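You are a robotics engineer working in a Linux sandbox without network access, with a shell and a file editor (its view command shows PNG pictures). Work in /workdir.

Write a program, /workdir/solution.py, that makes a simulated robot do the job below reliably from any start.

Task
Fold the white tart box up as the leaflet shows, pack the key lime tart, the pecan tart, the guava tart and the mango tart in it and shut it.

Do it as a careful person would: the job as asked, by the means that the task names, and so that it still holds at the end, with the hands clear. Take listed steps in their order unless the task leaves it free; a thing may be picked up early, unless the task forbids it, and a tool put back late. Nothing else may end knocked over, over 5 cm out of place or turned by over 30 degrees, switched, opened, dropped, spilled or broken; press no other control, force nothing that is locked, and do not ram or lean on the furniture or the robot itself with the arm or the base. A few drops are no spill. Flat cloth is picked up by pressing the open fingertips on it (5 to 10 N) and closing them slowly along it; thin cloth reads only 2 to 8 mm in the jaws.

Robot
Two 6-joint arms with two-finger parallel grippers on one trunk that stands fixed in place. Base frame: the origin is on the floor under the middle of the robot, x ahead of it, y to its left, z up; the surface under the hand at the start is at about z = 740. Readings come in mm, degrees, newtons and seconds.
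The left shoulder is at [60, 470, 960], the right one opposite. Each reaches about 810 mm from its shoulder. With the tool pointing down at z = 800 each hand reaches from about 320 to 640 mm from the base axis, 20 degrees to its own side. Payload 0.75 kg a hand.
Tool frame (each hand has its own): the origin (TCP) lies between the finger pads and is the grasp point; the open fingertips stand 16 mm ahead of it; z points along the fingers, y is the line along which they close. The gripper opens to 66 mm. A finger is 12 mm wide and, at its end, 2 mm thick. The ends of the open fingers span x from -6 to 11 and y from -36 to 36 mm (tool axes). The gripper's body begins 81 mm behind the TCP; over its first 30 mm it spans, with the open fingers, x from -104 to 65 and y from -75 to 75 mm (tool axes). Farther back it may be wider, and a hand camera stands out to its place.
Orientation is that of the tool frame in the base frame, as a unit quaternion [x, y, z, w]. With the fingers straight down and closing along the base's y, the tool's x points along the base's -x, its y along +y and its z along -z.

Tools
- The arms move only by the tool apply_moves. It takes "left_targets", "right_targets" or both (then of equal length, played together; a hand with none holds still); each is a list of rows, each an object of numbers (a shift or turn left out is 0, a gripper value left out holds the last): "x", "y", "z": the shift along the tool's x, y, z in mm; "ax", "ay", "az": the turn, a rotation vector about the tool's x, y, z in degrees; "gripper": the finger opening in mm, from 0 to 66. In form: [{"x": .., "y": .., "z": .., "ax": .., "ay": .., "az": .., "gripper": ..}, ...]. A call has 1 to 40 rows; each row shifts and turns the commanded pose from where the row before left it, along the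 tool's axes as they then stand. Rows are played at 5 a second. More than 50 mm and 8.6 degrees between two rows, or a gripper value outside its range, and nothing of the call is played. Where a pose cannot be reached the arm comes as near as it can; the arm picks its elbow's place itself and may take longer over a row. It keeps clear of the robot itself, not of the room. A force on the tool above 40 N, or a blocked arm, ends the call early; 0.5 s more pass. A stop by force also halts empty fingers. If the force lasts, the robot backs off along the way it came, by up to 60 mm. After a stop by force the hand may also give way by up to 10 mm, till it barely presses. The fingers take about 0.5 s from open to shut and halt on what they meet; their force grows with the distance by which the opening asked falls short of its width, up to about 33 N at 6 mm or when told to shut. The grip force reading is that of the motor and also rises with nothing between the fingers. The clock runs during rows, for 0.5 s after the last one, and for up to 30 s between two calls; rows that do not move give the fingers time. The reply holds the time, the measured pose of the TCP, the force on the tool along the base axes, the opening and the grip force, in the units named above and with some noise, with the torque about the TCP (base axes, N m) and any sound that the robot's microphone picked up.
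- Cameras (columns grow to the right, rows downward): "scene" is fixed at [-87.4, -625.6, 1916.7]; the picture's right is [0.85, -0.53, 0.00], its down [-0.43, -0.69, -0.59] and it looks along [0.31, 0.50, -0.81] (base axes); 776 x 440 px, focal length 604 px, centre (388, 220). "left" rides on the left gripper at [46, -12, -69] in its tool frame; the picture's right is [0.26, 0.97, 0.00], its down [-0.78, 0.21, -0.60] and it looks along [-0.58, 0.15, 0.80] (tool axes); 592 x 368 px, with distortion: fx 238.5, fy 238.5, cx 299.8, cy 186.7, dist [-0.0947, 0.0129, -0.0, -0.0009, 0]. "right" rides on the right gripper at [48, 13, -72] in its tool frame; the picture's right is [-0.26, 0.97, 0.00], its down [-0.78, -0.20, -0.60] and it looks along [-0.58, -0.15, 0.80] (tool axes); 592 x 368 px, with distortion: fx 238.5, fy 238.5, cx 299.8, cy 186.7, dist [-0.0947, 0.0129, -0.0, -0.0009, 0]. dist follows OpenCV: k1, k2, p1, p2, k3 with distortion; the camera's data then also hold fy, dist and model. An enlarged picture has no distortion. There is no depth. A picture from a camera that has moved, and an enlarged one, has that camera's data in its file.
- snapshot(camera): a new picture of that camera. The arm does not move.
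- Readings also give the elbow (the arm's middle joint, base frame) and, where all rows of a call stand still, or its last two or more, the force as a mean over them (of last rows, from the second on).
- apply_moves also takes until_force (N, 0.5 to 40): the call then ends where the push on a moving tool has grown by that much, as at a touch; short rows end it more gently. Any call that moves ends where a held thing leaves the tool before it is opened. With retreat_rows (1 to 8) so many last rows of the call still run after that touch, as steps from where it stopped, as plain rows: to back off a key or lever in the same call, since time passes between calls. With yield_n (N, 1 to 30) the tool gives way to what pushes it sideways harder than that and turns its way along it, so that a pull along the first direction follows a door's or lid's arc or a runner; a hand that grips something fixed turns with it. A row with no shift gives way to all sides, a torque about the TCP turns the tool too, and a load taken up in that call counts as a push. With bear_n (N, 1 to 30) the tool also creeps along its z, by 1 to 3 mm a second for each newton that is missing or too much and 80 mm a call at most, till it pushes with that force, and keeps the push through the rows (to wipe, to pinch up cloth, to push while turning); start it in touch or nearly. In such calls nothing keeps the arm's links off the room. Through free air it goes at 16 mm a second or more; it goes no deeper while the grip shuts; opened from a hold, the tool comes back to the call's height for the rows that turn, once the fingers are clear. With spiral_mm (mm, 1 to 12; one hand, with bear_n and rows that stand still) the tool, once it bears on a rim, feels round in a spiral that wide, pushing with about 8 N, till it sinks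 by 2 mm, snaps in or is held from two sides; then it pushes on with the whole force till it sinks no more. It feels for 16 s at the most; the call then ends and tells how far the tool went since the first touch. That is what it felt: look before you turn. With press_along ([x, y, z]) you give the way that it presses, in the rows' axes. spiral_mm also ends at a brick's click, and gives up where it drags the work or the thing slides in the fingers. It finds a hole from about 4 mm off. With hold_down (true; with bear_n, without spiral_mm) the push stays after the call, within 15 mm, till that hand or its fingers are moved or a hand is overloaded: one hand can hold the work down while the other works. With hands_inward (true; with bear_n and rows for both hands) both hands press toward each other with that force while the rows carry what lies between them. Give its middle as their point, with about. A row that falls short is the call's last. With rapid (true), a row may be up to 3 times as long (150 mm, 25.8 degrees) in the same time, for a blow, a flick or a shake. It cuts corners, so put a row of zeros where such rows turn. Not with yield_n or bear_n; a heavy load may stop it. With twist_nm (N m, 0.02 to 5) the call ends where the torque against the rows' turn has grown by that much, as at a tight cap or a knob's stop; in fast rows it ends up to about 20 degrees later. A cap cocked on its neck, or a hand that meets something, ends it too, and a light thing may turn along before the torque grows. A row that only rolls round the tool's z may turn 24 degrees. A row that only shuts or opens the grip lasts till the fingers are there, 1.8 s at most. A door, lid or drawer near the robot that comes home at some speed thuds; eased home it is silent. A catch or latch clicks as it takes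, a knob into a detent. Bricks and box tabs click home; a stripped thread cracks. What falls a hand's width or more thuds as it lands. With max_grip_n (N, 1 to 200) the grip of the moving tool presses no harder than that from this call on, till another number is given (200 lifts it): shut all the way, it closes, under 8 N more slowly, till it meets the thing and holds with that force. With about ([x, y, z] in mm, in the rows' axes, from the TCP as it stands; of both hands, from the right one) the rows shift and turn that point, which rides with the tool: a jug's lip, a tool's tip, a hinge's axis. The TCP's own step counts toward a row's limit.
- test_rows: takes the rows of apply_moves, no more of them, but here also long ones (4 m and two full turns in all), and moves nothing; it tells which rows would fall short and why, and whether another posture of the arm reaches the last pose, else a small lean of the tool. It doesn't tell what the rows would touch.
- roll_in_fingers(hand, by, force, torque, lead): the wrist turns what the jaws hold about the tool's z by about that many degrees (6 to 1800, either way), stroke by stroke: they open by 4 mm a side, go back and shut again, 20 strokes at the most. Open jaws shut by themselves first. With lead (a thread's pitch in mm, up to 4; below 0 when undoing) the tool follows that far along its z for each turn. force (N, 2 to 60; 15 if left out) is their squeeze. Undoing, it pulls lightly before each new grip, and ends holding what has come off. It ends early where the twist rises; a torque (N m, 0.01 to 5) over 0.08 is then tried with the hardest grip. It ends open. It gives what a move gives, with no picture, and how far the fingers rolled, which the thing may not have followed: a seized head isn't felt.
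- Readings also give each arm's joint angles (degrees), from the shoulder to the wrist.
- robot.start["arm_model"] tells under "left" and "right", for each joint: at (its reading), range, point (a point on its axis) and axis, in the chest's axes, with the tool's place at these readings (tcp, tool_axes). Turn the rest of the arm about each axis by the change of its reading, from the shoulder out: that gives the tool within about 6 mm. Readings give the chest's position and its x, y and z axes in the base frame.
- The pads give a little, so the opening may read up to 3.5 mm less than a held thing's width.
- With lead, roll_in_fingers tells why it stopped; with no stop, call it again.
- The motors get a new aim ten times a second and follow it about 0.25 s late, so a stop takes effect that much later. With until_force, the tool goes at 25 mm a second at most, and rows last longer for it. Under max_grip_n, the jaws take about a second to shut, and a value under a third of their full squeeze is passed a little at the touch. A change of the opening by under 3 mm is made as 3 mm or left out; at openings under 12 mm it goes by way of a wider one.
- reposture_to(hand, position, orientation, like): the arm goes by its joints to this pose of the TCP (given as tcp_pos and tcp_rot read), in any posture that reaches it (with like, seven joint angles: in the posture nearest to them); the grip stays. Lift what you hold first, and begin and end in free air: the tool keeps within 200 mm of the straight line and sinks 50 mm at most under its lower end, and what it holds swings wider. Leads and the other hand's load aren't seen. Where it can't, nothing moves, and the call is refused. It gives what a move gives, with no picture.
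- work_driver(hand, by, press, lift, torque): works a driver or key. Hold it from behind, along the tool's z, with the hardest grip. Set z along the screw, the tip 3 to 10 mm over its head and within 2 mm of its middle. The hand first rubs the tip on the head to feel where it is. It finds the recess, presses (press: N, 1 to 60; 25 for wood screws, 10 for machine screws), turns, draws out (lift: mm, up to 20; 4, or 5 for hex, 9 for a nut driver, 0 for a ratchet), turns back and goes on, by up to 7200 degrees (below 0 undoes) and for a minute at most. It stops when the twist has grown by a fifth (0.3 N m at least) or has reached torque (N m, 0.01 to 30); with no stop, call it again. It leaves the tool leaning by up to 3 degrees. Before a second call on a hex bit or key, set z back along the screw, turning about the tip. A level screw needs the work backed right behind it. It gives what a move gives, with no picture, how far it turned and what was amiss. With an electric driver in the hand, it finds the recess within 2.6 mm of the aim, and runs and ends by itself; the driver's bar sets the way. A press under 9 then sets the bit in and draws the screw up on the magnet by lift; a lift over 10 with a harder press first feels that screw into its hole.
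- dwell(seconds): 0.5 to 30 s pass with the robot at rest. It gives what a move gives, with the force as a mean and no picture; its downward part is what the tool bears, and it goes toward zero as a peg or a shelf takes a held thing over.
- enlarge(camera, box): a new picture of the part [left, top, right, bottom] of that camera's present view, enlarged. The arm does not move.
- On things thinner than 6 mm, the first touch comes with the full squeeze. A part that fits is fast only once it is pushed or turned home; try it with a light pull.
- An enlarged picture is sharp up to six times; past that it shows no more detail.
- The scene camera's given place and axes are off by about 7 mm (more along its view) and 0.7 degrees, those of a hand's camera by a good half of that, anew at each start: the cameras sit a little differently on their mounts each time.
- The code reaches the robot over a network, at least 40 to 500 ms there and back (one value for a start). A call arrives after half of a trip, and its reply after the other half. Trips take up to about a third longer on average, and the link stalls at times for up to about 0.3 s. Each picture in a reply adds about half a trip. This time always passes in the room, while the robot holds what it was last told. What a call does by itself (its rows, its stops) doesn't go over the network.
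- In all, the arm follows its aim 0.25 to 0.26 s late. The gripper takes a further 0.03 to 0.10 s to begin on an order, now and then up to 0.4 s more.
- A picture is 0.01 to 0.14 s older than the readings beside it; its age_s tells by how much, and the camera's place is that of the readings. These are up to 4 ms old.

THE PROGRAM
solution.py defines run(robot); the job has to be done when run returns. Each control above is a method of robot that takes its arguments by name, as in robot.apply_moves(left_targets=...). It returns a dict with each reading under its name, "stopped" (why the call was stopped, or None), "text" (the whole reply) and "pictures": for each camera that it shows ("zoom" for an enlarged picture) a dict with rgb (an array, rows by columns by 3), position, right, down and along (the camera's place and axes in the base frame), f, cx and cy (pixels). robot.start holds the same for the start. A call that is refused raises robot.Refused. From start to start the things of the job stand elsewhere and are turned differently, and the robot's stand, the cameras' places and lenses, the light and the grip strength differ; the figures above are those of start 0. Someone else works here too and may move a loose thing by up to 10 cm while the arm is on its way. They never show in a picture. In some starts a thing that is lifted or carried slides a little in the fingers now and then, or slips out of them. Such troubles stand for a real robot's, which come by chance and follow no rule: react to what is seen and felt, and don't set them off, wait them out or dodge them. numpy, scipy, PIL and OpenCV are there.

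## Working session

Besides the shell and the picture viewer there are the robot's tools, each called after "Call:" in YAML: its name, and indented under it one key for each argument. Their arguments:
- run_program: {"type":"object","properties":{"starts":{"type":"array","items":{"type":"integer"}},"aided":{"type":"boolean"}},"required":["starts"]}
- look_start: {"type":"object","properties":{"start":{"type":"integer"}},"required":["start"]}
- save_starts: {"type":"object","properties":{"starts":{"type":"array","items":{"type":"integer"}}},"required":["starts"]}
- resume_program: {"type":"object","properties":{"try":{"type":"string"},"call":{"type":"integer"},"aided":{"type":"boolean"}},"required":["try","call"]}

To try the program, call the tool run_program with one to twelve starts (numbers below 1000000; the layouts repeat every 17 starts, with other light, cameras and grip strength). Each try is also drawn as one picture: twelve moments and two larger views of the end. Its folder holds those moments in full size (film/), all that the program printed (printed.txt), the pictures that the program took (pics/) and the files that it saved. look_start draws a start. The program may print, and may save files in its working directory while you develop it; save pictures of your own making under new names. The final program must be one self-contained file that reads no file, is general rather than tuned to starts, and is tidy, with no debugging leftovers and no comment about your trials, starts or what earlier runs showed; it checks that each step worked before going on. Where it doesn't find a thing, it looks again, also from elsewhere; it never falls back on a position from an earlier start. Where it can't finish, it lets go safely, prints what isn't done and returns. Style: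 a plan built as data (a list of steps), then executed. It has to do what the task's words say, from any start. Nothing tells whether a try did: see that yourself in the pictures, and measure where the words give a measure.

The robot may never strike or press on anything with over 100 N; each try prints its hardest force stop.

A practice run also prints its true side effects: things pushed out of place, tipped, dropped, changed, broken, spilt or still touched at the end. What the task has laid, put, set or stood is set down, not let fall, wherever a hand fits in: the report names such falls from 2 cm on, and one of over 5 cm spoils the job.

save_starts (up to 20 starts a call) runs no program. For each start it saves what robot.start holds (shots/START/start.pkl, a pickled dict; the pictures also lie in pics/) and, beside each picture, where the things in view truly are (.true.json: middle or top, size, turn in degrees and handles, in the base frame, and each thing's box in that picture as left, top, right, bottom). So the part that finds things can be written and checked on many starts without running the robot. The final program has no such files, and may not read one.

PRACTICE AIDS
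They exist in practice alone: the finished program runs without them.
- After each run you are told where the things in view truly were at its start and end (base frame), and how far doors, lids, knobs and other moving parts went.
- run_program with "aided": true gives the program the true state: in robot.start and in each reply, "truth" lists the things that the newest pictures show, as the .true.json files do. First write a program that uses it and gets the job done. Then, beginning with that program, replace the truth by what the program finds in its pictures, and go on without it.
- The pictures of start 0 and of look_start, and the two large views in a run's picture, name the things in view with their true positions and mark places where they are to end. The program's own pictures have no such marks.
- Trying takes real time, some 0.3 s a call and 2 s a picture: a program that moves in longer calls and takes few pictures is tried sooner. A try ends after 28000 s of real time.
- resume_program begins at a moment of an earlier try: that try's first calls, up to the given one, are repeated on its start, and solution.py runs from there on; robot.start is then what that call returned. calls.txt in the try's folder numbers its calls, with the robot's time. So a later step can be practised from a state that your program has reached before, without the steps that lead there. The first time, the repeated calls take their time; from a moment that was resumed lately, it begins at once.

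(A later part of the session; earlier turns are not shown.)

```bash
cd /workdir; cat src/a_kin.py
```

```text
"""Folds the tart box, packs the four tarts in it and shuts it.

The hand cameras fit a hinged model of the card to its edges; the flat blank also serves to calibrate both arms.
The job is the list PLAN at the end. Each step builds a script of moves in the box's own axes, has the box put where
that script fits, plays it and is checked by camera. Units: mm, degrees, newtons.
"""
import functools
import itertools
import re
from collections import namedtuple

import cv2
import numpy as np
from scipy.spatial.transform import Rotation

SIDES = ('left', 'right')
X, Y, Z = np.eye(3)
TABLE = 740.
TIP = 16.


class Trouble(Exception):
    """A step didn't go as planned."""


class Unreachable(Trouble):
    pass


class Slipped(Trouble):
    pass


class Moved(Trouble):
    pass


# ---------------------------------------------------------------- geometry

def unit(v):
    v = np.asarray(v, float)
    return v / np.linalg.norm(v)


def cs(degrees):
    return np.cos(np.radians(degrees)), np.sin(np.radians(degrees))


def wrap(degrees, period=360):
    return (degrees + period / 2) % period - period / 2


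def rot(axis, degrees):
    (x, y, z), (c, s) = unit(axis), cs(degrees)
    d = 1 - c
    return np.array([[c + d * x * x, d * x * y - s * z, d * x * z + s * y],
                     [d * x * y + s * z, c + d * y * y, d * y * z - s * x],
                     [d * x * z - s * y, d * y * z + s * x, c + d * z * z]])


def rotvec(R):
    return np.degrees(Rotation.from_matrix(R).as_rotvec())


def turn(v):
    return cv2.Rodrigues(np.radians(np.asarray(v, float)))[0]


def frame(z, y):
    z = unit(z)
    y = unit(np.asarray(y, float) - z * (z @ y))
    return np.column_stack([np.cross(y, z), y, z])


def leaning(lean_x, lean_y, closing):
    """A tool whose fingers point so many degrees from straight down toward x and y."""
    lean = np.hypot(lean_x, lean_y)
    c, s = cs(lean)
    return frame(np.r_[np.array([lean_x, lean_y]) * s / max(lean, 1e-9), -c], closing)


def placed(state):
    """Turn and origin of a thing that lies on the table at state's x, y and yaw."""
    return rot(Z, state['yaw']), np.array([state['x'], state['y'], TABLE])


def spot(state):
    return np.array([state['x'], state['y']])


@functools.lru_cache(maxsize=None)
def edge_points(boxes):
    """Points along the edges of some boxes."""
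    out = []
    for low, high in np.frombuffer(boxes).reshape(-1, 2, 3):
        for k in range(3):
            axes = [(a, b) for a, b in zip(low, high)]
            axes[k] = np.linspace(low[k], high[k], int((high[k] - low[k]) / 20) + 2)
            out += itertools.product(*axes)
    return np.unique(out, axis=0)


class Solid(namedtuple('Solid', 'R origin boxes')):
    """Boxes, each a low and a high corner, in axes of their own."""

    def points(self):
        return edge_points(self.boxes.tobytes()) @ self.R.T + self.origin

    def distance(self, points):
        local = (points - self.origin) @ self.R
        d = np.abs(local[:, None] - self.boxes.mean(1)) - (self.boxes[:, 1] - self.boxes[:, 0]) / 2
        return (np.linalg.norm(np.maximum(d, 0), axis=2) + np.minimum(d.max(2), 0)).min()

    def blocks(self, eye, rays):
        start, rays = (eye - self.origin) @ self.R, rays @ self.R
        ends = (self.boxes - start)[None] / np.where(rays == 0, 1e-9, rays)[:, None, None]
        enter, leave = ends.min(2).max(2), ends.max(2).min(2)
        return ((enter < leave) & (enter > 0)).any(1)


def solid(R, origin, *boxes):
    return Solid(R, np.asarray(origin, float), np.array(boxes, float))


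def gap(some, others):
    """The least distance between two groups of solids."""
    points = [np.concatenate([s.points() for s in group]) for group in (others, some)]
    return min(s.distance(p) for group, p in zip((some, others), points) for s in group)


# ---------------------------------------------------------------- the arms

SHOULDER = np.array([60., -470, 960])
UPPER, FORE, WRIST = np.array([60., 0, 300]), 300., 199.8
LIMITS = np.array([[-175, 175], [-104, 70], [2, 178], [-175, 175], [-105, 126], [-175, 175]], float)
UNWOUND = np.array([0, 0, 90, 0, 60, 0.])
REACH = 596.
STRAIGHT = np.array([[0, 0, 1.], [0, 1, 0], [-1, 0, 0]])
MIRROR = np.diag([1., -1, 1])
PLATE = solid(np.eye(3), (0, 0, 0), ((-240, -640, 833), (163, 640, 890)))
SAG = np.array([0, -0.125, -0.05, 0, 0, 0])
FRICTION = np.array([0.16, 1.05, 0.38, 0.13, 0.14, 0.17])
STIFFNESS = np.array([130, 190, 280, 60, 130, 30.])


def links(side, q):
    """Tool pose, joint axes and points on them; the left arm is the mirror image of the right."""
    R1 = rot(Z, q[0])
    elbow = SHOULDER + R1 @ rot(Y, q[1]) @ UPPER
    R3 = R1 @ rot(Y, q[1] + q[2] - 90)
    wrist = elbow + R3[:, 0] * FORE
    R4 = R3 @ rot(X, q[3])
    R6 = R4 @ rot(Y, q[4]) @ rot(X, q[5])
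    p, R = wrist + R6[:, 0] * WRIST, R6 @ STRAIGHT
    axes = np.array([Z, R1[:, 1], R1[:, 1], R3[:, 0], R4[:, 1], R6[:, 0]])
    points = np.array([SHOULDER, SHOULDER, elbow, wrist, wrist, wrist])
    if side == 'left':
        return MIRROR @ p, MIRROR @ R @ MIRROR, -axes @ MIRROR, points @ MIRROR
    return p, R, axes, points


def forward(side, q):
    return links(side, q)[:2]


def inverse(side, p, R, near):
    if side == 'left':
        p, R = MIRROR @ p, MIRROR @ R @ MIRROR
    R6 = R @ STRAIGHT.T
    w = p - R6[:, 0] * WRIST - SHOULDER
    d, upper = np.linalg.norm(w), np.linalg.norm(UPPER)
    if not 100 < d < upper + FORE - 0.5:
        raise Unreachable(f'the {side} hand cannot reach that far')
    rise = np.degrees(np.arcsin(w[2] / d))
    a = np.degrees(np.arccos((upper ** 2 + d * d - FORE ** 2) / (2 * upper * d)))
    b = np.degrees(np.arccos((FORE ** 2 + d * d - upper ** 2) / (2 * FORE * d)))
    q1 = np.degrees(np.arctan2(w[1], w[0]))
    q2 = 90 - rise - a - np.degrees(np.arctan2(UPPER[0], UPPER[2]))
    M = (rot(Z, q1) @ rot(Y, b - rise)).T @ R6
    wrist = np.degrees([np.arctan2(M[1, 0], -M[2, 0]), np.arccos(np.clip(M[0, 0], -1, 1)), np.arctan2(M[0, 1], M[0, 2])])
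    q = np.r_[q1, q2, b - rise + 90 - q2, wrist]
    both = [near + wrap(v - near) for v in (q, q + [0, 0, 0, 180, -2 * q[4], 180])]
    return min(both, key=lambda v: np.abs(v - near).sum())


def spare_turn(q):
    """How far the joints are from their limits, and the wrist from straight."""
    return min((q - LIMITS[:, 0]).min(), (LIMITS[:, 1] - q).min(), q[4])


def hand_solid(side, tip, R, width):
    s, w = (-1 if side == 'left' else 1), round(width / 2)
    boxes = [((-36, -50, -112), (36, 50, -81)), ((-20, -75, -112), (20, 75, -81)), ((-104, -25, -130), (-30, 25, -85)),
             ((36, 13 * s - 14, -88), (65, 13 * s + 14, -58)), ((-38, -32, -230), (32, 32, -112))]
    for z0, z1, x0, x1, thick in ((6, 16, -5, 10, 6), (-10, 6, -8, 13, 13), (-30, -10, -12, 16, 21), (-81, -30, -20, 22, 38)):
        boxes += [((x0, w, z0), (x1, w + thick, z1)), ((x0, -w - thick, z0), (x1, -w, z1))]
    return solid(R, tip - TIP * R[:, 2], *boxes)


Aim = namedtuple('Aim', 'tip R grip push', defaults=(None, np.zeros(3)))


class Arm:
    """One arm. It tracks its commanded pose and leads it ahead of the wanted one against weight, friction and load."""

    def __init__(self, side, start):
        self.side = side
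        self.errors = np.zeros(15)  # joint offsets, shift of the arm, shift and turn of the camera on its mount
        self.read(start)
        camera = start['pictures'][side]
        self.mount = self.R_read.T @ (camera['position'] - self.p_read), self.R_read.T @ camera_axes(camera)
        self.q, self.push = self.q_read, np.zeros(3)
        self.way, self.friction = np.array([0, 0.35, 0, 0, 0, 0]), FRICTION.copy()
        self.doubt = np.array([np.diag([f * f, f * f / 9]) for f in FRICTION])
        self.command = forward(side, self.q + self.lead(self.q, self.way, self.push))

    def read(self, reply):
        s = self.side
        self.p_read, self.R_read = np.array(reply[s + '_tcp_pos'], float), Rotation.from_quat(reply[s + '_tcp_rot']).as_matrix()
        self.q_read = self.finer(np.array(reply[s + '_joint angles'], float)[[0, 1, 3, 4, 5, 6]], self.p_read, self.R_read)
        self.width = reply[s + '_width']

    def finer(self, q, p, R):
        """The joint angles that go with a pose, which is read more finely than they are."""
        try:
            fine = inverse(self.side, p, R, q)
        except Unreachable:
            return q
        return fine if np.abs(fine - q).max() < 1 else q

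    def tip(self, q=None, errors=None):
        e = self.errors if errors is None else errors
        p, R = forward(self.side, (self.q if q is None else q) + e[:6])
        return p + e[6:9] + TIP * R[:, 2], R

    def camera(self, q, errors=None):
        e = self.errors if errors is None else errors
        tip, R = self.tip(q, e)
        return tip + R @ (self.mount[0] + e[9:12] - TIP * Z), R @ turn(e[12:]) @ self.mount[1]

    def solve(self, aim, near=UNWOUND):
        offsets = self.errors[:6]
        return inverse(self.side, aim.tip - self.errors[6:9] - TIP * aim.R[:, 2], aim.R, near + offsets) - offsets

    def joints(self, aim, near=UNWOUND):
        q = self.solve(aim, near)
        if np.any(q < LIMITS[:, 0] + 2) or np.any(q > LIMITS[:, 1] - 2):
            raise Unreachable(f'a joint of the {self.side} arm would pass its limit')
        return q

    def spare_reach(self, aim):
        wrist = aim.tip - self.errors[6:9] - (TIP + WRIST) * aim.R[:, 2]
        far = np.linalg.norm(wrist - (MIRROR @ SHOULDER if self.side == 'left' else SHOULDER))
        return min(REACH - far, far - 150)

    def easy_poses(self, aims):
        """The joint angles of those aims that the arm takes with some way to spare."""
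        poses = [self.solve(aim) for aim in aims if self.spare_reach(aim) > 10]
        return [q for q in poses if spare_turn(q) > 10]

    def solids(self, q=None, width=None):
        q = self.q if q is None else q
        elbow, wrist = links(self.side, q)[3][2:4]
        forearm = solid(frame(wrist - elbow, np.cross(Z, wrist - elbow)), elbow, ((-32, -32, -30), (32, 32, FORE + 30)))
        return [hand_solid(self.side, *self.tip(q), self.width if width is None else width), forearm]

    def lead(self, q, way, push):
        p, R, axes, points = links(self.side, q)
        weight = np.zeros(6)
        for last, mass, centre in ((2, 0.8, points[1:3].mean(0)), (4, 0.9, points[2:4].mean(0)), (6, 1., points[3] + R[:, 2] * 80)):
            weight[:last] += (axes * np.cross(centre - points, -Z * mass * 9.81e-3)).sum(1)[:last]
        friction = self.friction + [0, 0.07 * (weight[1] - 7.3), 0, 0, 0, 0]
        load = np.cross(axes, p + TIP * R[:, 2] - points) @ push / 1000
        return SAG * weight + friction * way + np.degrees(load / STIFFNESS)

    def path(self, aims, step, spin):
        """Fills in one aim a row."""
        (tip, R), push, out = self.tip(), self.push, []
        for aim in aims:
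            shift, v, more = aim.tip - tip, rotvec(R.T @ aim.R), aim.push - push
            n = max(1, int(np.ceil(max(np.linalg.norm(shift) / step, np.linalg.norm(v) / spin, np.linalg.norm(more) / 4) - 1e-6)))
            out += [Aim(tip + shift * k / n, R @ turn(v * k / n), aim.grip, push + more * k / n) for k in range(1, n + 1)]
            tip, R, push = aim.tip, aim.R, aim.push
        return out

    def rows(self, path):
        """The rows of a path, each with the state that it leaves the arm in."""
        q, way, (p, R), out = self.q, self.way, self.command, []
        for aim in path:
            new = self.joints(aim, q)
            q, way = new, np.clip(way + (new - q) / 0.06, -1, 1)
            p1, R1 = forward(self.side, q + self.lead(q, way, aim.push))
            row = dict(zip(('x', 'y', 'z', 'ax', 'ay', 'az'), map(float, np.r_[R.T @ (p1 - p), rotvec(R.T @ R1)])))
            if aim.grip is not None:
                row['gripper'] = float(aim.grip)
            p, R = p1, R1
            out.append((row, (q, way, aim.push, (p, R))))
        return out

    def learn(self):
        """After a move through free air, shares each joint's miss between its command and its friction (a Kalman step)."""
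        H = np.column_stack([np.ones(6), -self.way])
        self.doubt[:, 0, 0] += (0.15 * FRICTION) ** 2
        spread = np.einsum('jab,jb->ja', self.doubt, H)
        gain = spread * ((np.abs(self.way) > 0.99) / ((spread * H).sum(1) + (0.1 * FRICTION + 0.04) ** 2))[:, None]
        self.doubt -= gain[:, :, None] * spread[:, None]
        change = gain * np.clip(self.q_read - self.q, -1.5, 1.5)[:, None]
        self.friction = np.clip(self.friction + change[:, 1], 0.3 * FRICTION, 2 * FRICTION)
        self.command = forward(self.side, inverse(self.side, *self.command, self.q) + change[:, 0])

    def reset(self):
        """After a stop, the commanded pose is the measured one."""
        self.command, self.push = (self.p_read, self.R_read), np.zeros(3)
        self.doubt[:, 0, 0] += (0.3 * FRICTION) ** 2


class Rig:
    """Both arms and their cameras."""

    def __init__(self, robot):
        self.robot = robot
        self.arms = {side: Arm(side, robot.start) for side in SIDES}
        self.heard = ''

    def call(self, name, **arguments):
        try:
            reply = getattr(self.robot, name)(**arguments)
        except self.robot.Refused as refusal:
            raise Trouble(f'refused: {refusal}')
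        if 'left_tcp_pos' in reply:
            for arm in self.arms.values():
                arm.read(reply)
        self.heard += ' '.join(re.findall(r'heard:.*', reply.get('text') or ''))
        return reply

    def go(self, aims, step=25., spin=5., free=False, carrying=False, squeeze=None):
        """Plays a list of aims for one hand or for each of both. Fingers that lose touch count only when carrying."""
        options = {} if squeeze is None else {'max_grip_n': squeeze}
        for slower in 0.7 ** np.arange(6):
            paths = {side: self.arms[side].path(some, step * slower, spin * slower) for side, some in aims.items()}
            count = max(map(len, paths.values()))
            paths = {side: path + path[-1:] * (count - len(path)) for side, path in paths.items()}
            rows = {side: self.arms[side].rows(path) for side, path in paths.items()}
            sizes = np.array([list(row.values())[:6] for some in rows.values() for row, _ in some]).reshape(-1, 2, 3)
            if np.all(np.linalg.norm(sizes, axis=2) < (49, 8.4)):
                break
        for first in range(0, count, 40):
            part = {side: some[first:first + 40] for side, some in rows.items()}
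            reply = self.call('apply_moves', **{side + '_targets': [row for row, _ in some] for side, some in part.items()}, **options)
            why = reply['stopped'] or next(iter(re.findall(r'.*out of reach.*', reply['text'])), None)
            row = re.search(r'row (\d+)', why or '')
            done = min(int(row.group(1)) if row else 40, count - first)
            for side, some in part.items():
                arm = self.arms[side]
                arm.q, arm.way, arm.push, arm.command = some[done - 1][1]
            if why:
                rest = {side: path[first + done - 1:] for side, path in paths.items()}
                return self.after_stop(why, rest, free, carrying)
        if free:
            for side in aims:
                self.arms[side].learn()

    def after_stop(self, why, rest, free, carrying):
        pressing = {side: [Aim(*arm.tip(), push=arm.push)] for side, arm in self.arms.items() if side not in rest and arm.push.any()}
        for arm in self.arms.values():
            arm.reset()
        lost_touch = 'left the tool' in why
        if lost_touch and not carrying:
            if pressing:
                self.go(pressing)
            return self.go(rest, 45, 8, free)
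        for arm in self.arms.values():
            arm.q = arm.q_read
        raise (Slipped if lost_touch else Trouble)(why)

    def stay(self, side, rows, grip=None, **options):
        arm = self.arms[side]
        self.go({side: [Aim(*arm.tip(), grip, arm.push)] * rows}, **options)

    def settle(self, side, aim, **options):
        """Goes to an aim through free air and makes up for what the arm falls short of it."""
        arm = self.arms[side]
        self.go({side: [aim]}, free=True, **options)
        for _ in range(2):
            if np.linalg.norm(arm.tip(arm.q_read)[0] - aim.tip) > 1.2:
                arm.q = arm.q_read
                self.go({side: [aim] * 2}, free=True, **options)

    def other(self, side):
        return self.arms[SIDES[side == 'left']]

    def view(self, camera, in_the_way=()):
        picture, in_the_way = self.call('snapshot', camera=camera)['pictures'][camera], [PLATE, *in_the_way]
        if camera not in SIDES:
            return View(picture, (np.array(picture['position']), camera_axes(picture)), in_the_way)
        arm, other = self.arms[camera], self.other(camera)
        R = camera_axes(picture) @ arm.mount[1].T
        q = arm.finer(arm.q_read, picture['position'] - R @ arm.mount[0], R)
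        return View(picture, arm.camera(q), in_the_way + arm.solids(q)[:1] + other.solids(other.q_read), camera, q)
```

```bash
cd /workdir; cat src/b_vision.py
```

```text
# ---------------------------------------------------------------- pictures

def camera_axes(picture):
    return turn(rotvec(np.column_stack([picture[k] for k in ('right', 'down', 'along')])))


# What makes a thing stand out from its surroundings, given red, green and blue.
FEATURES = {'card': lambda r, g, b: (g + b - r) / 2,
            'paper': lambda r, g, b: np.minimum(g, b) - 2 * np.maximum(b - r - 10, 0) - np.maximum(r - g, 0),
            'pastry': lambda r, g, b: g - b,
            'not table': lambda r, g, b: 100 * np.clip(1 - (r - g) / (0.35 * r + 10), 0, 1)}
FLOOR = 12.
DIRECTIONS = 16


class View:
    """A picture, the pose of its camera, and which of its pixels the robot leaves open."""

    def __init__(self, picture, pose, in_the_way, side=None, q=None):
        self.rgb = np.asarray(picture['rgb'], np.float32)
        (self.p, self.R), self.side, self.q = pose, side, q
        self.f = np.array([picture['f'], picture.get('fy', picture['f'])], float)
        self.c = np.array([picture['cx'], picture['cy']], float) - 0.5
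        self.dist = np.array(picture.get('dist', np.zeros(5)), float)
        self.maps = {}
        height, width = self.rgb.shape[:2]
        grid = np.stack(np.meshgrid(np.arange(2, width, 4.), np.arange(2, height, 4.)), -1)
        rays = self.rays(grid.reshape(-1, 2))
        hidden = np.any([s.blocks(self.p, rays) for s in in_the_way], 0).reshape(grid.shape[:2]).astype(np.uint8)
        self.open = 1 - cv2.resize(cv2.dilate(hidden, np.ones((3, 3))), (width, height), interpolation=cv2.INTER_NEAREST)
        self.open[:4] = self.open[-4:] = self.open[:, :4] = self.open[:, -4:] = 0

    def pixels(self, local):
        z = np.maximum(local[..., 2], 1e-3)
        x, y = local[..., 0] / z, local[..., 1] / z
        k1, k2, p1, p2, k3 = self.dist
        r = np.minimum(x * x + y * y, 6.)
        bent = [x * k + 2 * p1 * x * y + p2 * (r + 2 * x * x), y * k + p1 * (r + 2 * y * y) + 2 * p2 * x * y]
        return np.stack(bent, -1) * self.f + self.c

    def project(self, points, pose=None):
        p, R = pose or (self.p, self.R)
        return self.pixels((points - p) @ R)

    def edges(self, points, tangents, pose=None):
        """Where an outline that runs anticlockwise lies in the picture, and its outward normals there."""
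        uv = self.project(points, pose)
        t = self.project(points + tangents, pose) - uv
        return uv, t[..., ::-1] * [-1, 1] / (np.linalg.norm(t, axis=-1, keepdims=True) + 1e-9)

    def rays(self, uv):
        guess = np.clip((uv - self.c) / self.f, -3, 3)
        for _ in range(8):
            local = np.column_stack([guess, np.ones(len(guess))])
            guess = np.clip(guess + (uv - self.pixels(local)) / self.f, -3, 3)
        return local @ self.R.T

    def cells(self, uv):
        height, width = self.open.shape
        return np.clip(uv[..., 1] + 0.5, 0, height - 1).astype(int), np.clip(uv[..., 0] + 0.5, 0, width - 1).astype(int)

    def shows(self, uv):
        return self.open[self.cells(uv)] > 0

    def feature(self, name):
        if name not in self.maps:
            self.maps[name] = np.maximum(FEATURES[name](*cv2.split(cv2.GaussianBlur(self.rgb, (0, 0), 0.6))), 0)
        return self.maps[name]

    def votes(self, name, radius):
        """For each direction and pixel: how much it speaks for an edge there, within a radius, where the feature ends."""
        if (name, radius) not in self.maps:
            F = self.feature(name)
            gx, gy = cv2.Sobel(F, cv2.CV_32F, 1, 0) / 8, cv2.Sobel(F, cv2.CV_32F, 0, 1) / 8
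            drop = 3 * np.hypot(gx, gy) / (cv2.dilate(F, np.ones((5, 5))) + FLOOR)
            strength = np.clip((drop - 0.25) / 0.3, 0, 1) * self.open
            heading = np.degrees(np.arctan2(-gy, -gx))
            disc = cv2.getStructuringElement(cv2.MORPH_ELLIPSE, (2 * radius + 1,) * 2)
            maps = [cv2.dilate(strength * (np.abs(wrap(heading - k * 360 / DIRECTIONS)) < 24), disc) for k in range(DIRECTIONS)]
            self.maps[name, radius] = np.array([(cv2.GaussianBlur(m, (0, 0), 0.6 * radius) - 0.35) * self.open for m in maps], np.float16)
        return self.maps[name, radius]

    def score(self, name, radius, points, tangents):
        uv, n = self.edges(points, tangents)
        k = np.rint(np.arctan2(n[..., 1], n[..., 0]) * DIRECTIONS / (2 * np.pi)).astype(int) % DIRECTIONS
        return self.votes(name, radius)[(k,) + self.cells(uv)].sum(-1, dtype=float)

    def match(self, name, uv, normals, reach):
        """Searches along each normal for the place where the feature ends: whether it is there, and the place."""
        s = np.arange(-reach - 3, reach + 3.01, 0.5)
        line = np.clip(uv[:, None] + normals[:, None] * s[:, None], -99, 9999).astype(np.float32)
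        F = cv2.remap(self.feature(name), line[..., 0], line[..., 1], cv2.INTER_LINEAR)
        k, rows = np.arange(6, len(s) - 6), np.arange(len(uv))[:, None]
        drop = (F[:, k - 3] - F[:, k + 3]) * self.shows(line[:, k])
        relative = drop / (F[:, k - 3] + FLOOR)
        best = (np.sqrt(np.maximum(drop * relative, 0)) * (relative > 0.3) * (1 - 0.5 * np.abs(s[k]) / reach)).argmax(1)
        near = k[best][:, None] + np.arange(-4, 5)
        weight = np.maximum(F[rows, near - 1] - F[rows, near + 1], 0) ** 2 + 1e-9
        offset = (weight * s[near]).sum(1) / weight.sum(1)
        return relative[rows[:, 0], best] > 0.3, uv + normals * offset[:, None]


# ---------------------------------------------------------------- the things

def along_outline(corners, spacing):
    """Evenly spaced points on a closed outline, with its direction at each."""
    corners, points, tangents = np.array(corners, float), [], []
    for a, b in zip(corners, np.roll(corners, -1, 0)):
        count = int(round(np.linalg.norm(b - a) / spacing))
        points += [a + (b - a) * (k + 0.5) / count for k in range(count)]
        tangents += [unit(b - a)] * count
    return np.array(points), np.array(tangents)


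class Outline:
    """A rigid thing, known by an outline that runs anticlockwise as the cameras see it."""

    def __init__(self, feature, corners, spacing):
        self.feature = feature
        self.points, self.tangents = along_outline(corners, spacing)

    def choose(self, view, state):
        return np.arange(len(self.points))

    def place(self, state, chosen):
        R, origin = placed(state)
        return self.points[chosen] @ R.T + origin, self.tangents[chosen] @ R.T


TART = Outline('pastry', [(24.6 * cs(a)[0], 24.6 * cs(a)[1], 22) for a in range(0, 360, 10)], 4)
TIN = Outline('not table', [(85, -85, 5), (85, 85, 5), (-85, 85, 5), (-85, -85, 5)], 8)
LEAFLET = Outline('paper', [(0, 212, 1), (0, -212, 1), (146, -212, 267), (146, 212, 267)], 10)


def leaflet_solids(state):
    R, origin = placed(state)
    return [solid(R @ rot(Y, 28.7), origin, ((0, -213, 0), (170, 213, 305)))]


def tin_solids(state):
    return [solid(*placed(state), ((-85, -85, -60), (85, 85, 8)), ((-68, -68, 0), (68, 68, 25)))]


CARD = 3.


def box_panels():
    """name: (parent, a point on the crease, its axis, outline), in the flat blank's axes: x across, y toward the lid."""
    def both(*half):
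        return list(half) + [(-x, y) for x, y in half[::-1]]
    panels = {'base': (None, None, None, both((91.4, -83.2), (91.4, 79.8))),
              'front': ('base', (0, -83.2), -X, both((92.6, -136.2), (92.6, -83.2))),
              'rim': ('front', (0, -136.2), -X, both((88.4, -143.1), (88.4, -136.2))),
              'inner': ('rim', (0, -143.1), -X, both((32.8, -192.7), (34.8, -195.6), (65.8, -195.6), (67.8, -192.7),
                                                     (85.6, -192.7), (88.4, -143.1))),
              'back': ('base', (0, 79.8), X, both((91.2, 79.8), (91.2, 132.9))),
              'lid': ('back', (0, 132.9), X, both((87.3, 132.9), (87.3, 286))),
              'flap': ('lid', (0, 286), X, both((82, 286), (70.3, 331.2)))}
    for s in (1, -1):
        def own(*points):
            return [(s * x, y) for x, y in points[::s]]
        panels['side', s] = ('base', (s * 91.4, 0), -s * Y, own((91.4, -80.2), (144.2, -80.2), (144.2, 76.6), (91.4, 76.6)))
        panels['ear', s, -1] = (('side', s), (0, -80), -X, own((94.7, -138.7), (132, -138.7), (142, -119), (142, -80), (94.7, -80)))
        panels['ear', s, 1] = (('side', s), (0, 76.4), X, own((94.7, 76.4), (142, 76.4), (142, 116.7), (132.3, 136.7), (94.7, 136.7)))
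        panels['wing', s] = ('lid', (s * 86.8, 0), -s * Y, own((86.8, 139.3), (97.7, 142.6), (104.5, 147.5), (114, 159), (122.3, 172),
                                                               (131.1, 188.4), (131.1, 262), (86.8, 278.8)))
    return panels


class Card:
    """The box: panels on creases. Its state holds x, y, yaw and, under each panel's name, the angle of its crease."""
    feature = 'card'

    def __init__(self):
        self.panels = box_panels()
        self.names = list(self.panels)
        self.labels = np.full((1200, 640), -1, np.int16)
        samples = []
        for k, (*_, corners) in enumerate(self.panels.values()):
            cv2.fillPoly(self.labels, [np.rint((np.array(corners) + (160, 220)) * 32).astype(np.int32)], k, shift=4)
            points, tangents = along_outline([c + (0,) for c in corners], 5)
            samples.append((np.full(len(points), k), points, tangents))
        self.panel, self.points, self.tangents = map(np.concatenate, zip(*samples))
        self.cut = self.label(self.points + 1.2 * np.cross(self.tangents, Z)) < 0

    def label(self, points):
        return self.labels[np.clip(np.rint((points[..., 1] + 220) * 2), 0, 1199).astype(int),
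                           np.clip(np.rint((points[..., 0] + 160) * 2), 0, 639).astype(int)]

    def beyond(self, crease):
        """The panels that turn with a crease."""
        out = [crease]
        for name, (parent, *_) in self.panels.items():
            if parent in out:
                out.append(name)
        return out

    def fold(self, state):
        """For each panel, the turn and shift that take it from the flat blank to where it is."""
        out = {'base': placed(state)}
        for name, (parent, point, axis, _) in self.panels.items():
            if parent:
                (R, origin), Q, hinge = out[parent], rot(axis, state.get(name, 0.)), np.r_[point, CARD / 2]
                out[name] = R @ Q, origin + R @ (hinge - Q @ hinge)
        return map(np.array, zip(*out.values()))

    def solids(self, state):
        return [solid(R, origin, (np.r_[np.min(panel[3], 0), 0], np.r_[np.max(panel[3], 0), CARD]))
                for R, origin, panel in zip(*self.fold(state), self.panels.values())]

    def choose(self, view, state):
        """The stretches of edge that should stand out in a view: against the table, or by their brown cut."""
        R, origin = self.fold(state)
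        eye = np.einsum('kji,kj->ki', R, view.p - origin)
        above = eye[self.panel, 2] > CARD / 2
        chosen = np.column_stack([np.arange(len(above)), above])
        points, tangents = self.place(state, chosen)
        uv, n = view.edges(points, tangents)

        def first_panel(pixels):
            rays = np.einsum('kji,nj->kni', R, view.rays(pixels))
            faces = np.where(eye[:, 2] > CARD / 2, CARD, 0)
            depth = (faces - eye[:, 2])[:, None] / np.where(rays[..., 2] == 0, 1e-9, rays[..., 2])
            hit = (self.label(eye[:, None] + rays * depth[..., None]) == np.arange(len(R))[:, None]) & (depth > 0)
            depth = np.where(hit, depth, np.inf)
            return depth.argmin(0), depth.min(0)
        inside, depth_inside = first_panel(uv - 2 * n)
        depth_outside = first_panel(uv + 4 * n)[1]
        other_face = self.place(state, np.column_stack([chosen[:, 0], ~above]))[0]
        cut_shows = self.cut & (((view.project(other_face) - uv) * n).sum(1) > 1.5)
        behind = depth_outside > (points - view.p) @ view.R[:, 2] + 6
        return chosen[(inside == self.panel) & np.isfinite(depth_inside) & (np.isinf(depth_outside) | cut_shows & behind)]

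    def place(self, state, chosen):
        (R, origin), (index, above) = self.fold(state), chosen.T
        k = self.panel[index]
        points = np.einsum('nij,nj->ni', R[k], self.points[index] + np.outer(above, CARD * Z)) + origin[k]
        return points, np.einsum('nij,nj->ni', R[k], self.tangents[index]) * (2 * above - 1)[:, None]

    def among(self, chosen, names):
        return np.isin(self.panel[chosen[:, 0]], [self.names.index(name) for name in names])


BOX = Card()


# ---------------------------------------------------------------- finding them

def improve(misses, z, noise, rounds):
    """Gauss-Newton steps toward small misses, of which those far above the noise count little, and small values z."""
    for _ in range(rounds):
        miss = misses(z)
        slopes = np.column_stack([(misses(z + 1e-3 * way) - miss) / 1e-3 for way in np.eye(len(z))])
        weighted = slopes.T / (noise ** 2 + miss ** 2) / 4
        z = z - np.linalg.solve(weighted @ slopes + np.eye(len(z)), weighted @ miss + z)
    return z


def radius_for(view, state, step):
    return int(np.clip(0.6 * step * view.f[0] / np.linalg.norm(view.p - placed(state)[1]) + 1, 2, 12))


def score_places(thing, views, state, spread, step, yaws, most=160):
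    """Scores a grid of places round a state: (scores, their x and y, their yaw)."""
    axes = [np.arange(-(reach // step), reach // step + 1) * step for reach in spread]
    places = spot(state) + np.stack(np.meshgrid(*axes), -1).reshape(-1, 2)
    shifts = np.column_stack([places, np.zeros(len(places))])[:, None]
    scores = np.zeros((len(yaws), len(places)))
    for view in views:
        chosen = thing.choose(view, state)
        chosen = chosen[::len(chosen) // most + 1]
        for k, yaw in enumerate(yaws):
            points, tangents = thing.place({**state, 'x': 0, 'y': 0, 'yaw': yaw}, chosen)
            scores[k] += view.score(thing.feature, radius_for(view, state, step), points + shifts, tangents)
    return scores, places


def search(thing, views, state, spread, step, turns):
    yaws = state['yaw'] + np.asarray(turns, float)
    scores, places = score_places(thing, views, state, spread, step, yaws)
    k, j = np.unravel_index(scores.argmax(), scores.shape)
    return {**state, 'x': places[j, 0], 'y': places[j, 1], 'yaw': wrap(yaws[k])}


def search_creases(views, state, ranges):
    """Tries every mix of the given angles for some creases."""
    panels = [name for crease in ranges for name in BOX.beyond(crease)]

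    def score(trial):
        chosen = [BOX.choose(view, trial) for view in views]
        return sum(view.score('card', 3, *BOX.place(trial, some[BOX.among(some, panels)])) for view, some in zip(views, chosen))
    return max(({**state, **dict(zip(ranges, angles))} for angles in itertools.product(*ranges.values())), key=score)


Match = namedtuple('Match', 'view chosen found uv normals')
Fit = namedtuple('Fit', 'state share count matches')


def refine(thing, views, state, doubts, slack=(1., 0.2), reaches=(8, 5, 3, 2)):
    """Pulls the outline onto the edges in the pictures. doubts: how far each value may be off; slack: each camera."""
    scale = np.r_[list(doubts.values()), np.tile(np.repeat(slack, 3), len(views))]

    def unpack(z):
        x = z * scale
        poses = [(view.p + e[:3], turn(e[3:]) @ view.R) for view, e in zip(views, x[len(doubts):].reshape(-1, 6))]
        return {**state, **{name: state.get(name, 0.) + change for name, change in zip(doubts, x)}}, poses

    def misses(z):
        now, poses = unpack(z)
        return [((m.view.project(thing.place(now, m.chosen)[0], pose) - m.uv) * m.normals).sum(1) for m, pose in zip(matches, poses)]

    def found_misses(z):
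        return np.concatenate([some[m.found] for some, m in zip(misses(z), matches)])

    z = np.zeros(len(scale))
    for reach in reaches:
        (now, poses), matches = unpack(z), []
        for view, pose in zip(views, poses):
            chosen = thing.choose(view, now)
            uv, normals = view.edges(*thing.place(now, chosen), pose)
            shown = view.shows(uv)
            if shown.any():
                matches.append(Match(view, chosen[shown], *view.match(thing.feature, uv[shown], normals[shown], reach), normals[shown]))
            else:
                matches.append(Match(view, chosen[shown], shown[shown], uv[shown], normals[shown]))
        z = improve(found_misses, z, reach / 4, 3)
    matches = [m._replace(found=m.found & (np.abs(miss) < 1.3)) for m, miss in zip(matches, misses(z))]
    found = np.concatenate([m.found for m in matches])
    return Fit(unpack(z)[0], found.sum() / max(len(found), 1), found.sum(), matches)


def support(fit, panels):
    """How many of the edge points of some panels were found, and what share of those looked for."""
    found = np.concatenate([m.found[BOX.among(m.chosen, panels)] for m in fit.matches])
    return found.sum(), found.sum() / max(len(found), 1)


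def find_tarts(view, around, spread):
    """The tarts that a view shows round a place, best first."""
    (scores,), places = score_places(TART, [view], {**around, 'yaw': 0}, spread, 4, [0])
    tarts = []
    while scores.max() > 4 and len(tarts) < 6:
        x, y = places[scores.argmax()]
        scores[np.linalg.norm(places - (x, y), axis=1) < 38] = 0
        fit = refine(TART, [view], {'x': x, 'y': y, 'yaw': 0}, {'x': 10, 'y': 10}, (0.01, 0.01), (6, 4))
        match = fit.matches[0]
        uv = view.project(TART.place(fit.state, match.chosen)[0])
        on_rim = np.linalg.norm(uv - match.uv, axis=1) < 2.2 * view.f[0] / np.linalg.norm(view.p - placed(fit.state)[1]) + 0.7
        if on_rim.sum() >= 18 and on_rim.mean() > 0.7:
            tarts.append({**fit.state, 'flavour': flavour(view, fit.state), 'seen': on_rim.sum() / len(TART.points)})
    return tarts


# The red and green of each filling, as shares of the crust's.
FILLINGS = {'key lime': (0.75, 1.1), 'pecan': (0.32, 0.2), 'guava': (0.78, 0.18), 'mango': (1.03, 0.8)}


def flavour(view, tart):
    def colours(radii, z):
        ring = [(r * cs(a)[0], r * cs(a)[1], z) for r in radii for a in range(0, 360, 8)]
        uv = view.project(placed(tart)[1] + np.array(ring))
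        return view.rgb[view.cells(uv)][view.shows(uv), :2]
    filling, crust = colours((11, 13, 15), 21), colours((22,), 23)
    if len(filling) < 20 or len(crust) < 10:
        return None
    shares = np.percentile(filling, 25, axis=0) / np.percentile(crust, 60, axis=0)
    return min(FILLINGS, key=lambda name: np.linalg.norm(shares - FILLINGS[name]))


ERROR_SIZES = np.repeat([3., 3, 15, 3.5, 0.4], 3)


def calibrate(arms, sightings):
    """Fits each arm's errors, and the places of the flat blank, to its edges as seen from many poses.

    sightings: for each place where the blank lay, its state and the matches made there.
    Returns the mean miss, in pixels, in the view that agrees least."""
    def unpack(z):
        errors = dict(zip(SIDES, z[:30].reshape(2, 15) * ERROR_SIZES))
        return errors, [{**state, 'x': state['x'] + x, 'y': state['y'] + y, 'yaw': state['yaw'] + yaw}
                        for (state, _), (x, y, yaw) in zip(sightings, z[30:].reshape(-1, 3) * (100, 100, 20))]

    def misses(z):
        (errors, states), out = unpack(z), []
        for state, seen in zip(states, edges):
            R, origin = placed(state)
            for view, points, uv, normals in seen:
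                pose = arms[view.side].camera(view.q, errors[view.side])
                out.append(((view.project(points @ R.T + origin, pose) - uv) * normals).sum(1))
        return out

    edges = [[(m.view, BOX.place({'x': 0, 'y': 0, 'yaw': 0}, m.chosen[m.found])[0] - TABLE * Z, m.uv[m.found], m.normals[m.found])
              for m in matches] for _, matches in sightings]
    z = np.concatenate([arms[side].errors / ERROR_SIZES for side in SIDES] + [np.zeros(3 * len(sightings))])
    z = improve(lambda z: np.concatenate(misses(z)), z, 1.8, 10)
    (errors, states), worst = unpack(z), max(np.abs(some).mean() for some in misses(z))
    for side in SIDES:
        arms[side].errors = errors[side]
    for (state, _), new in zip(sightings, states):
        state.update(new)
    return worst
```

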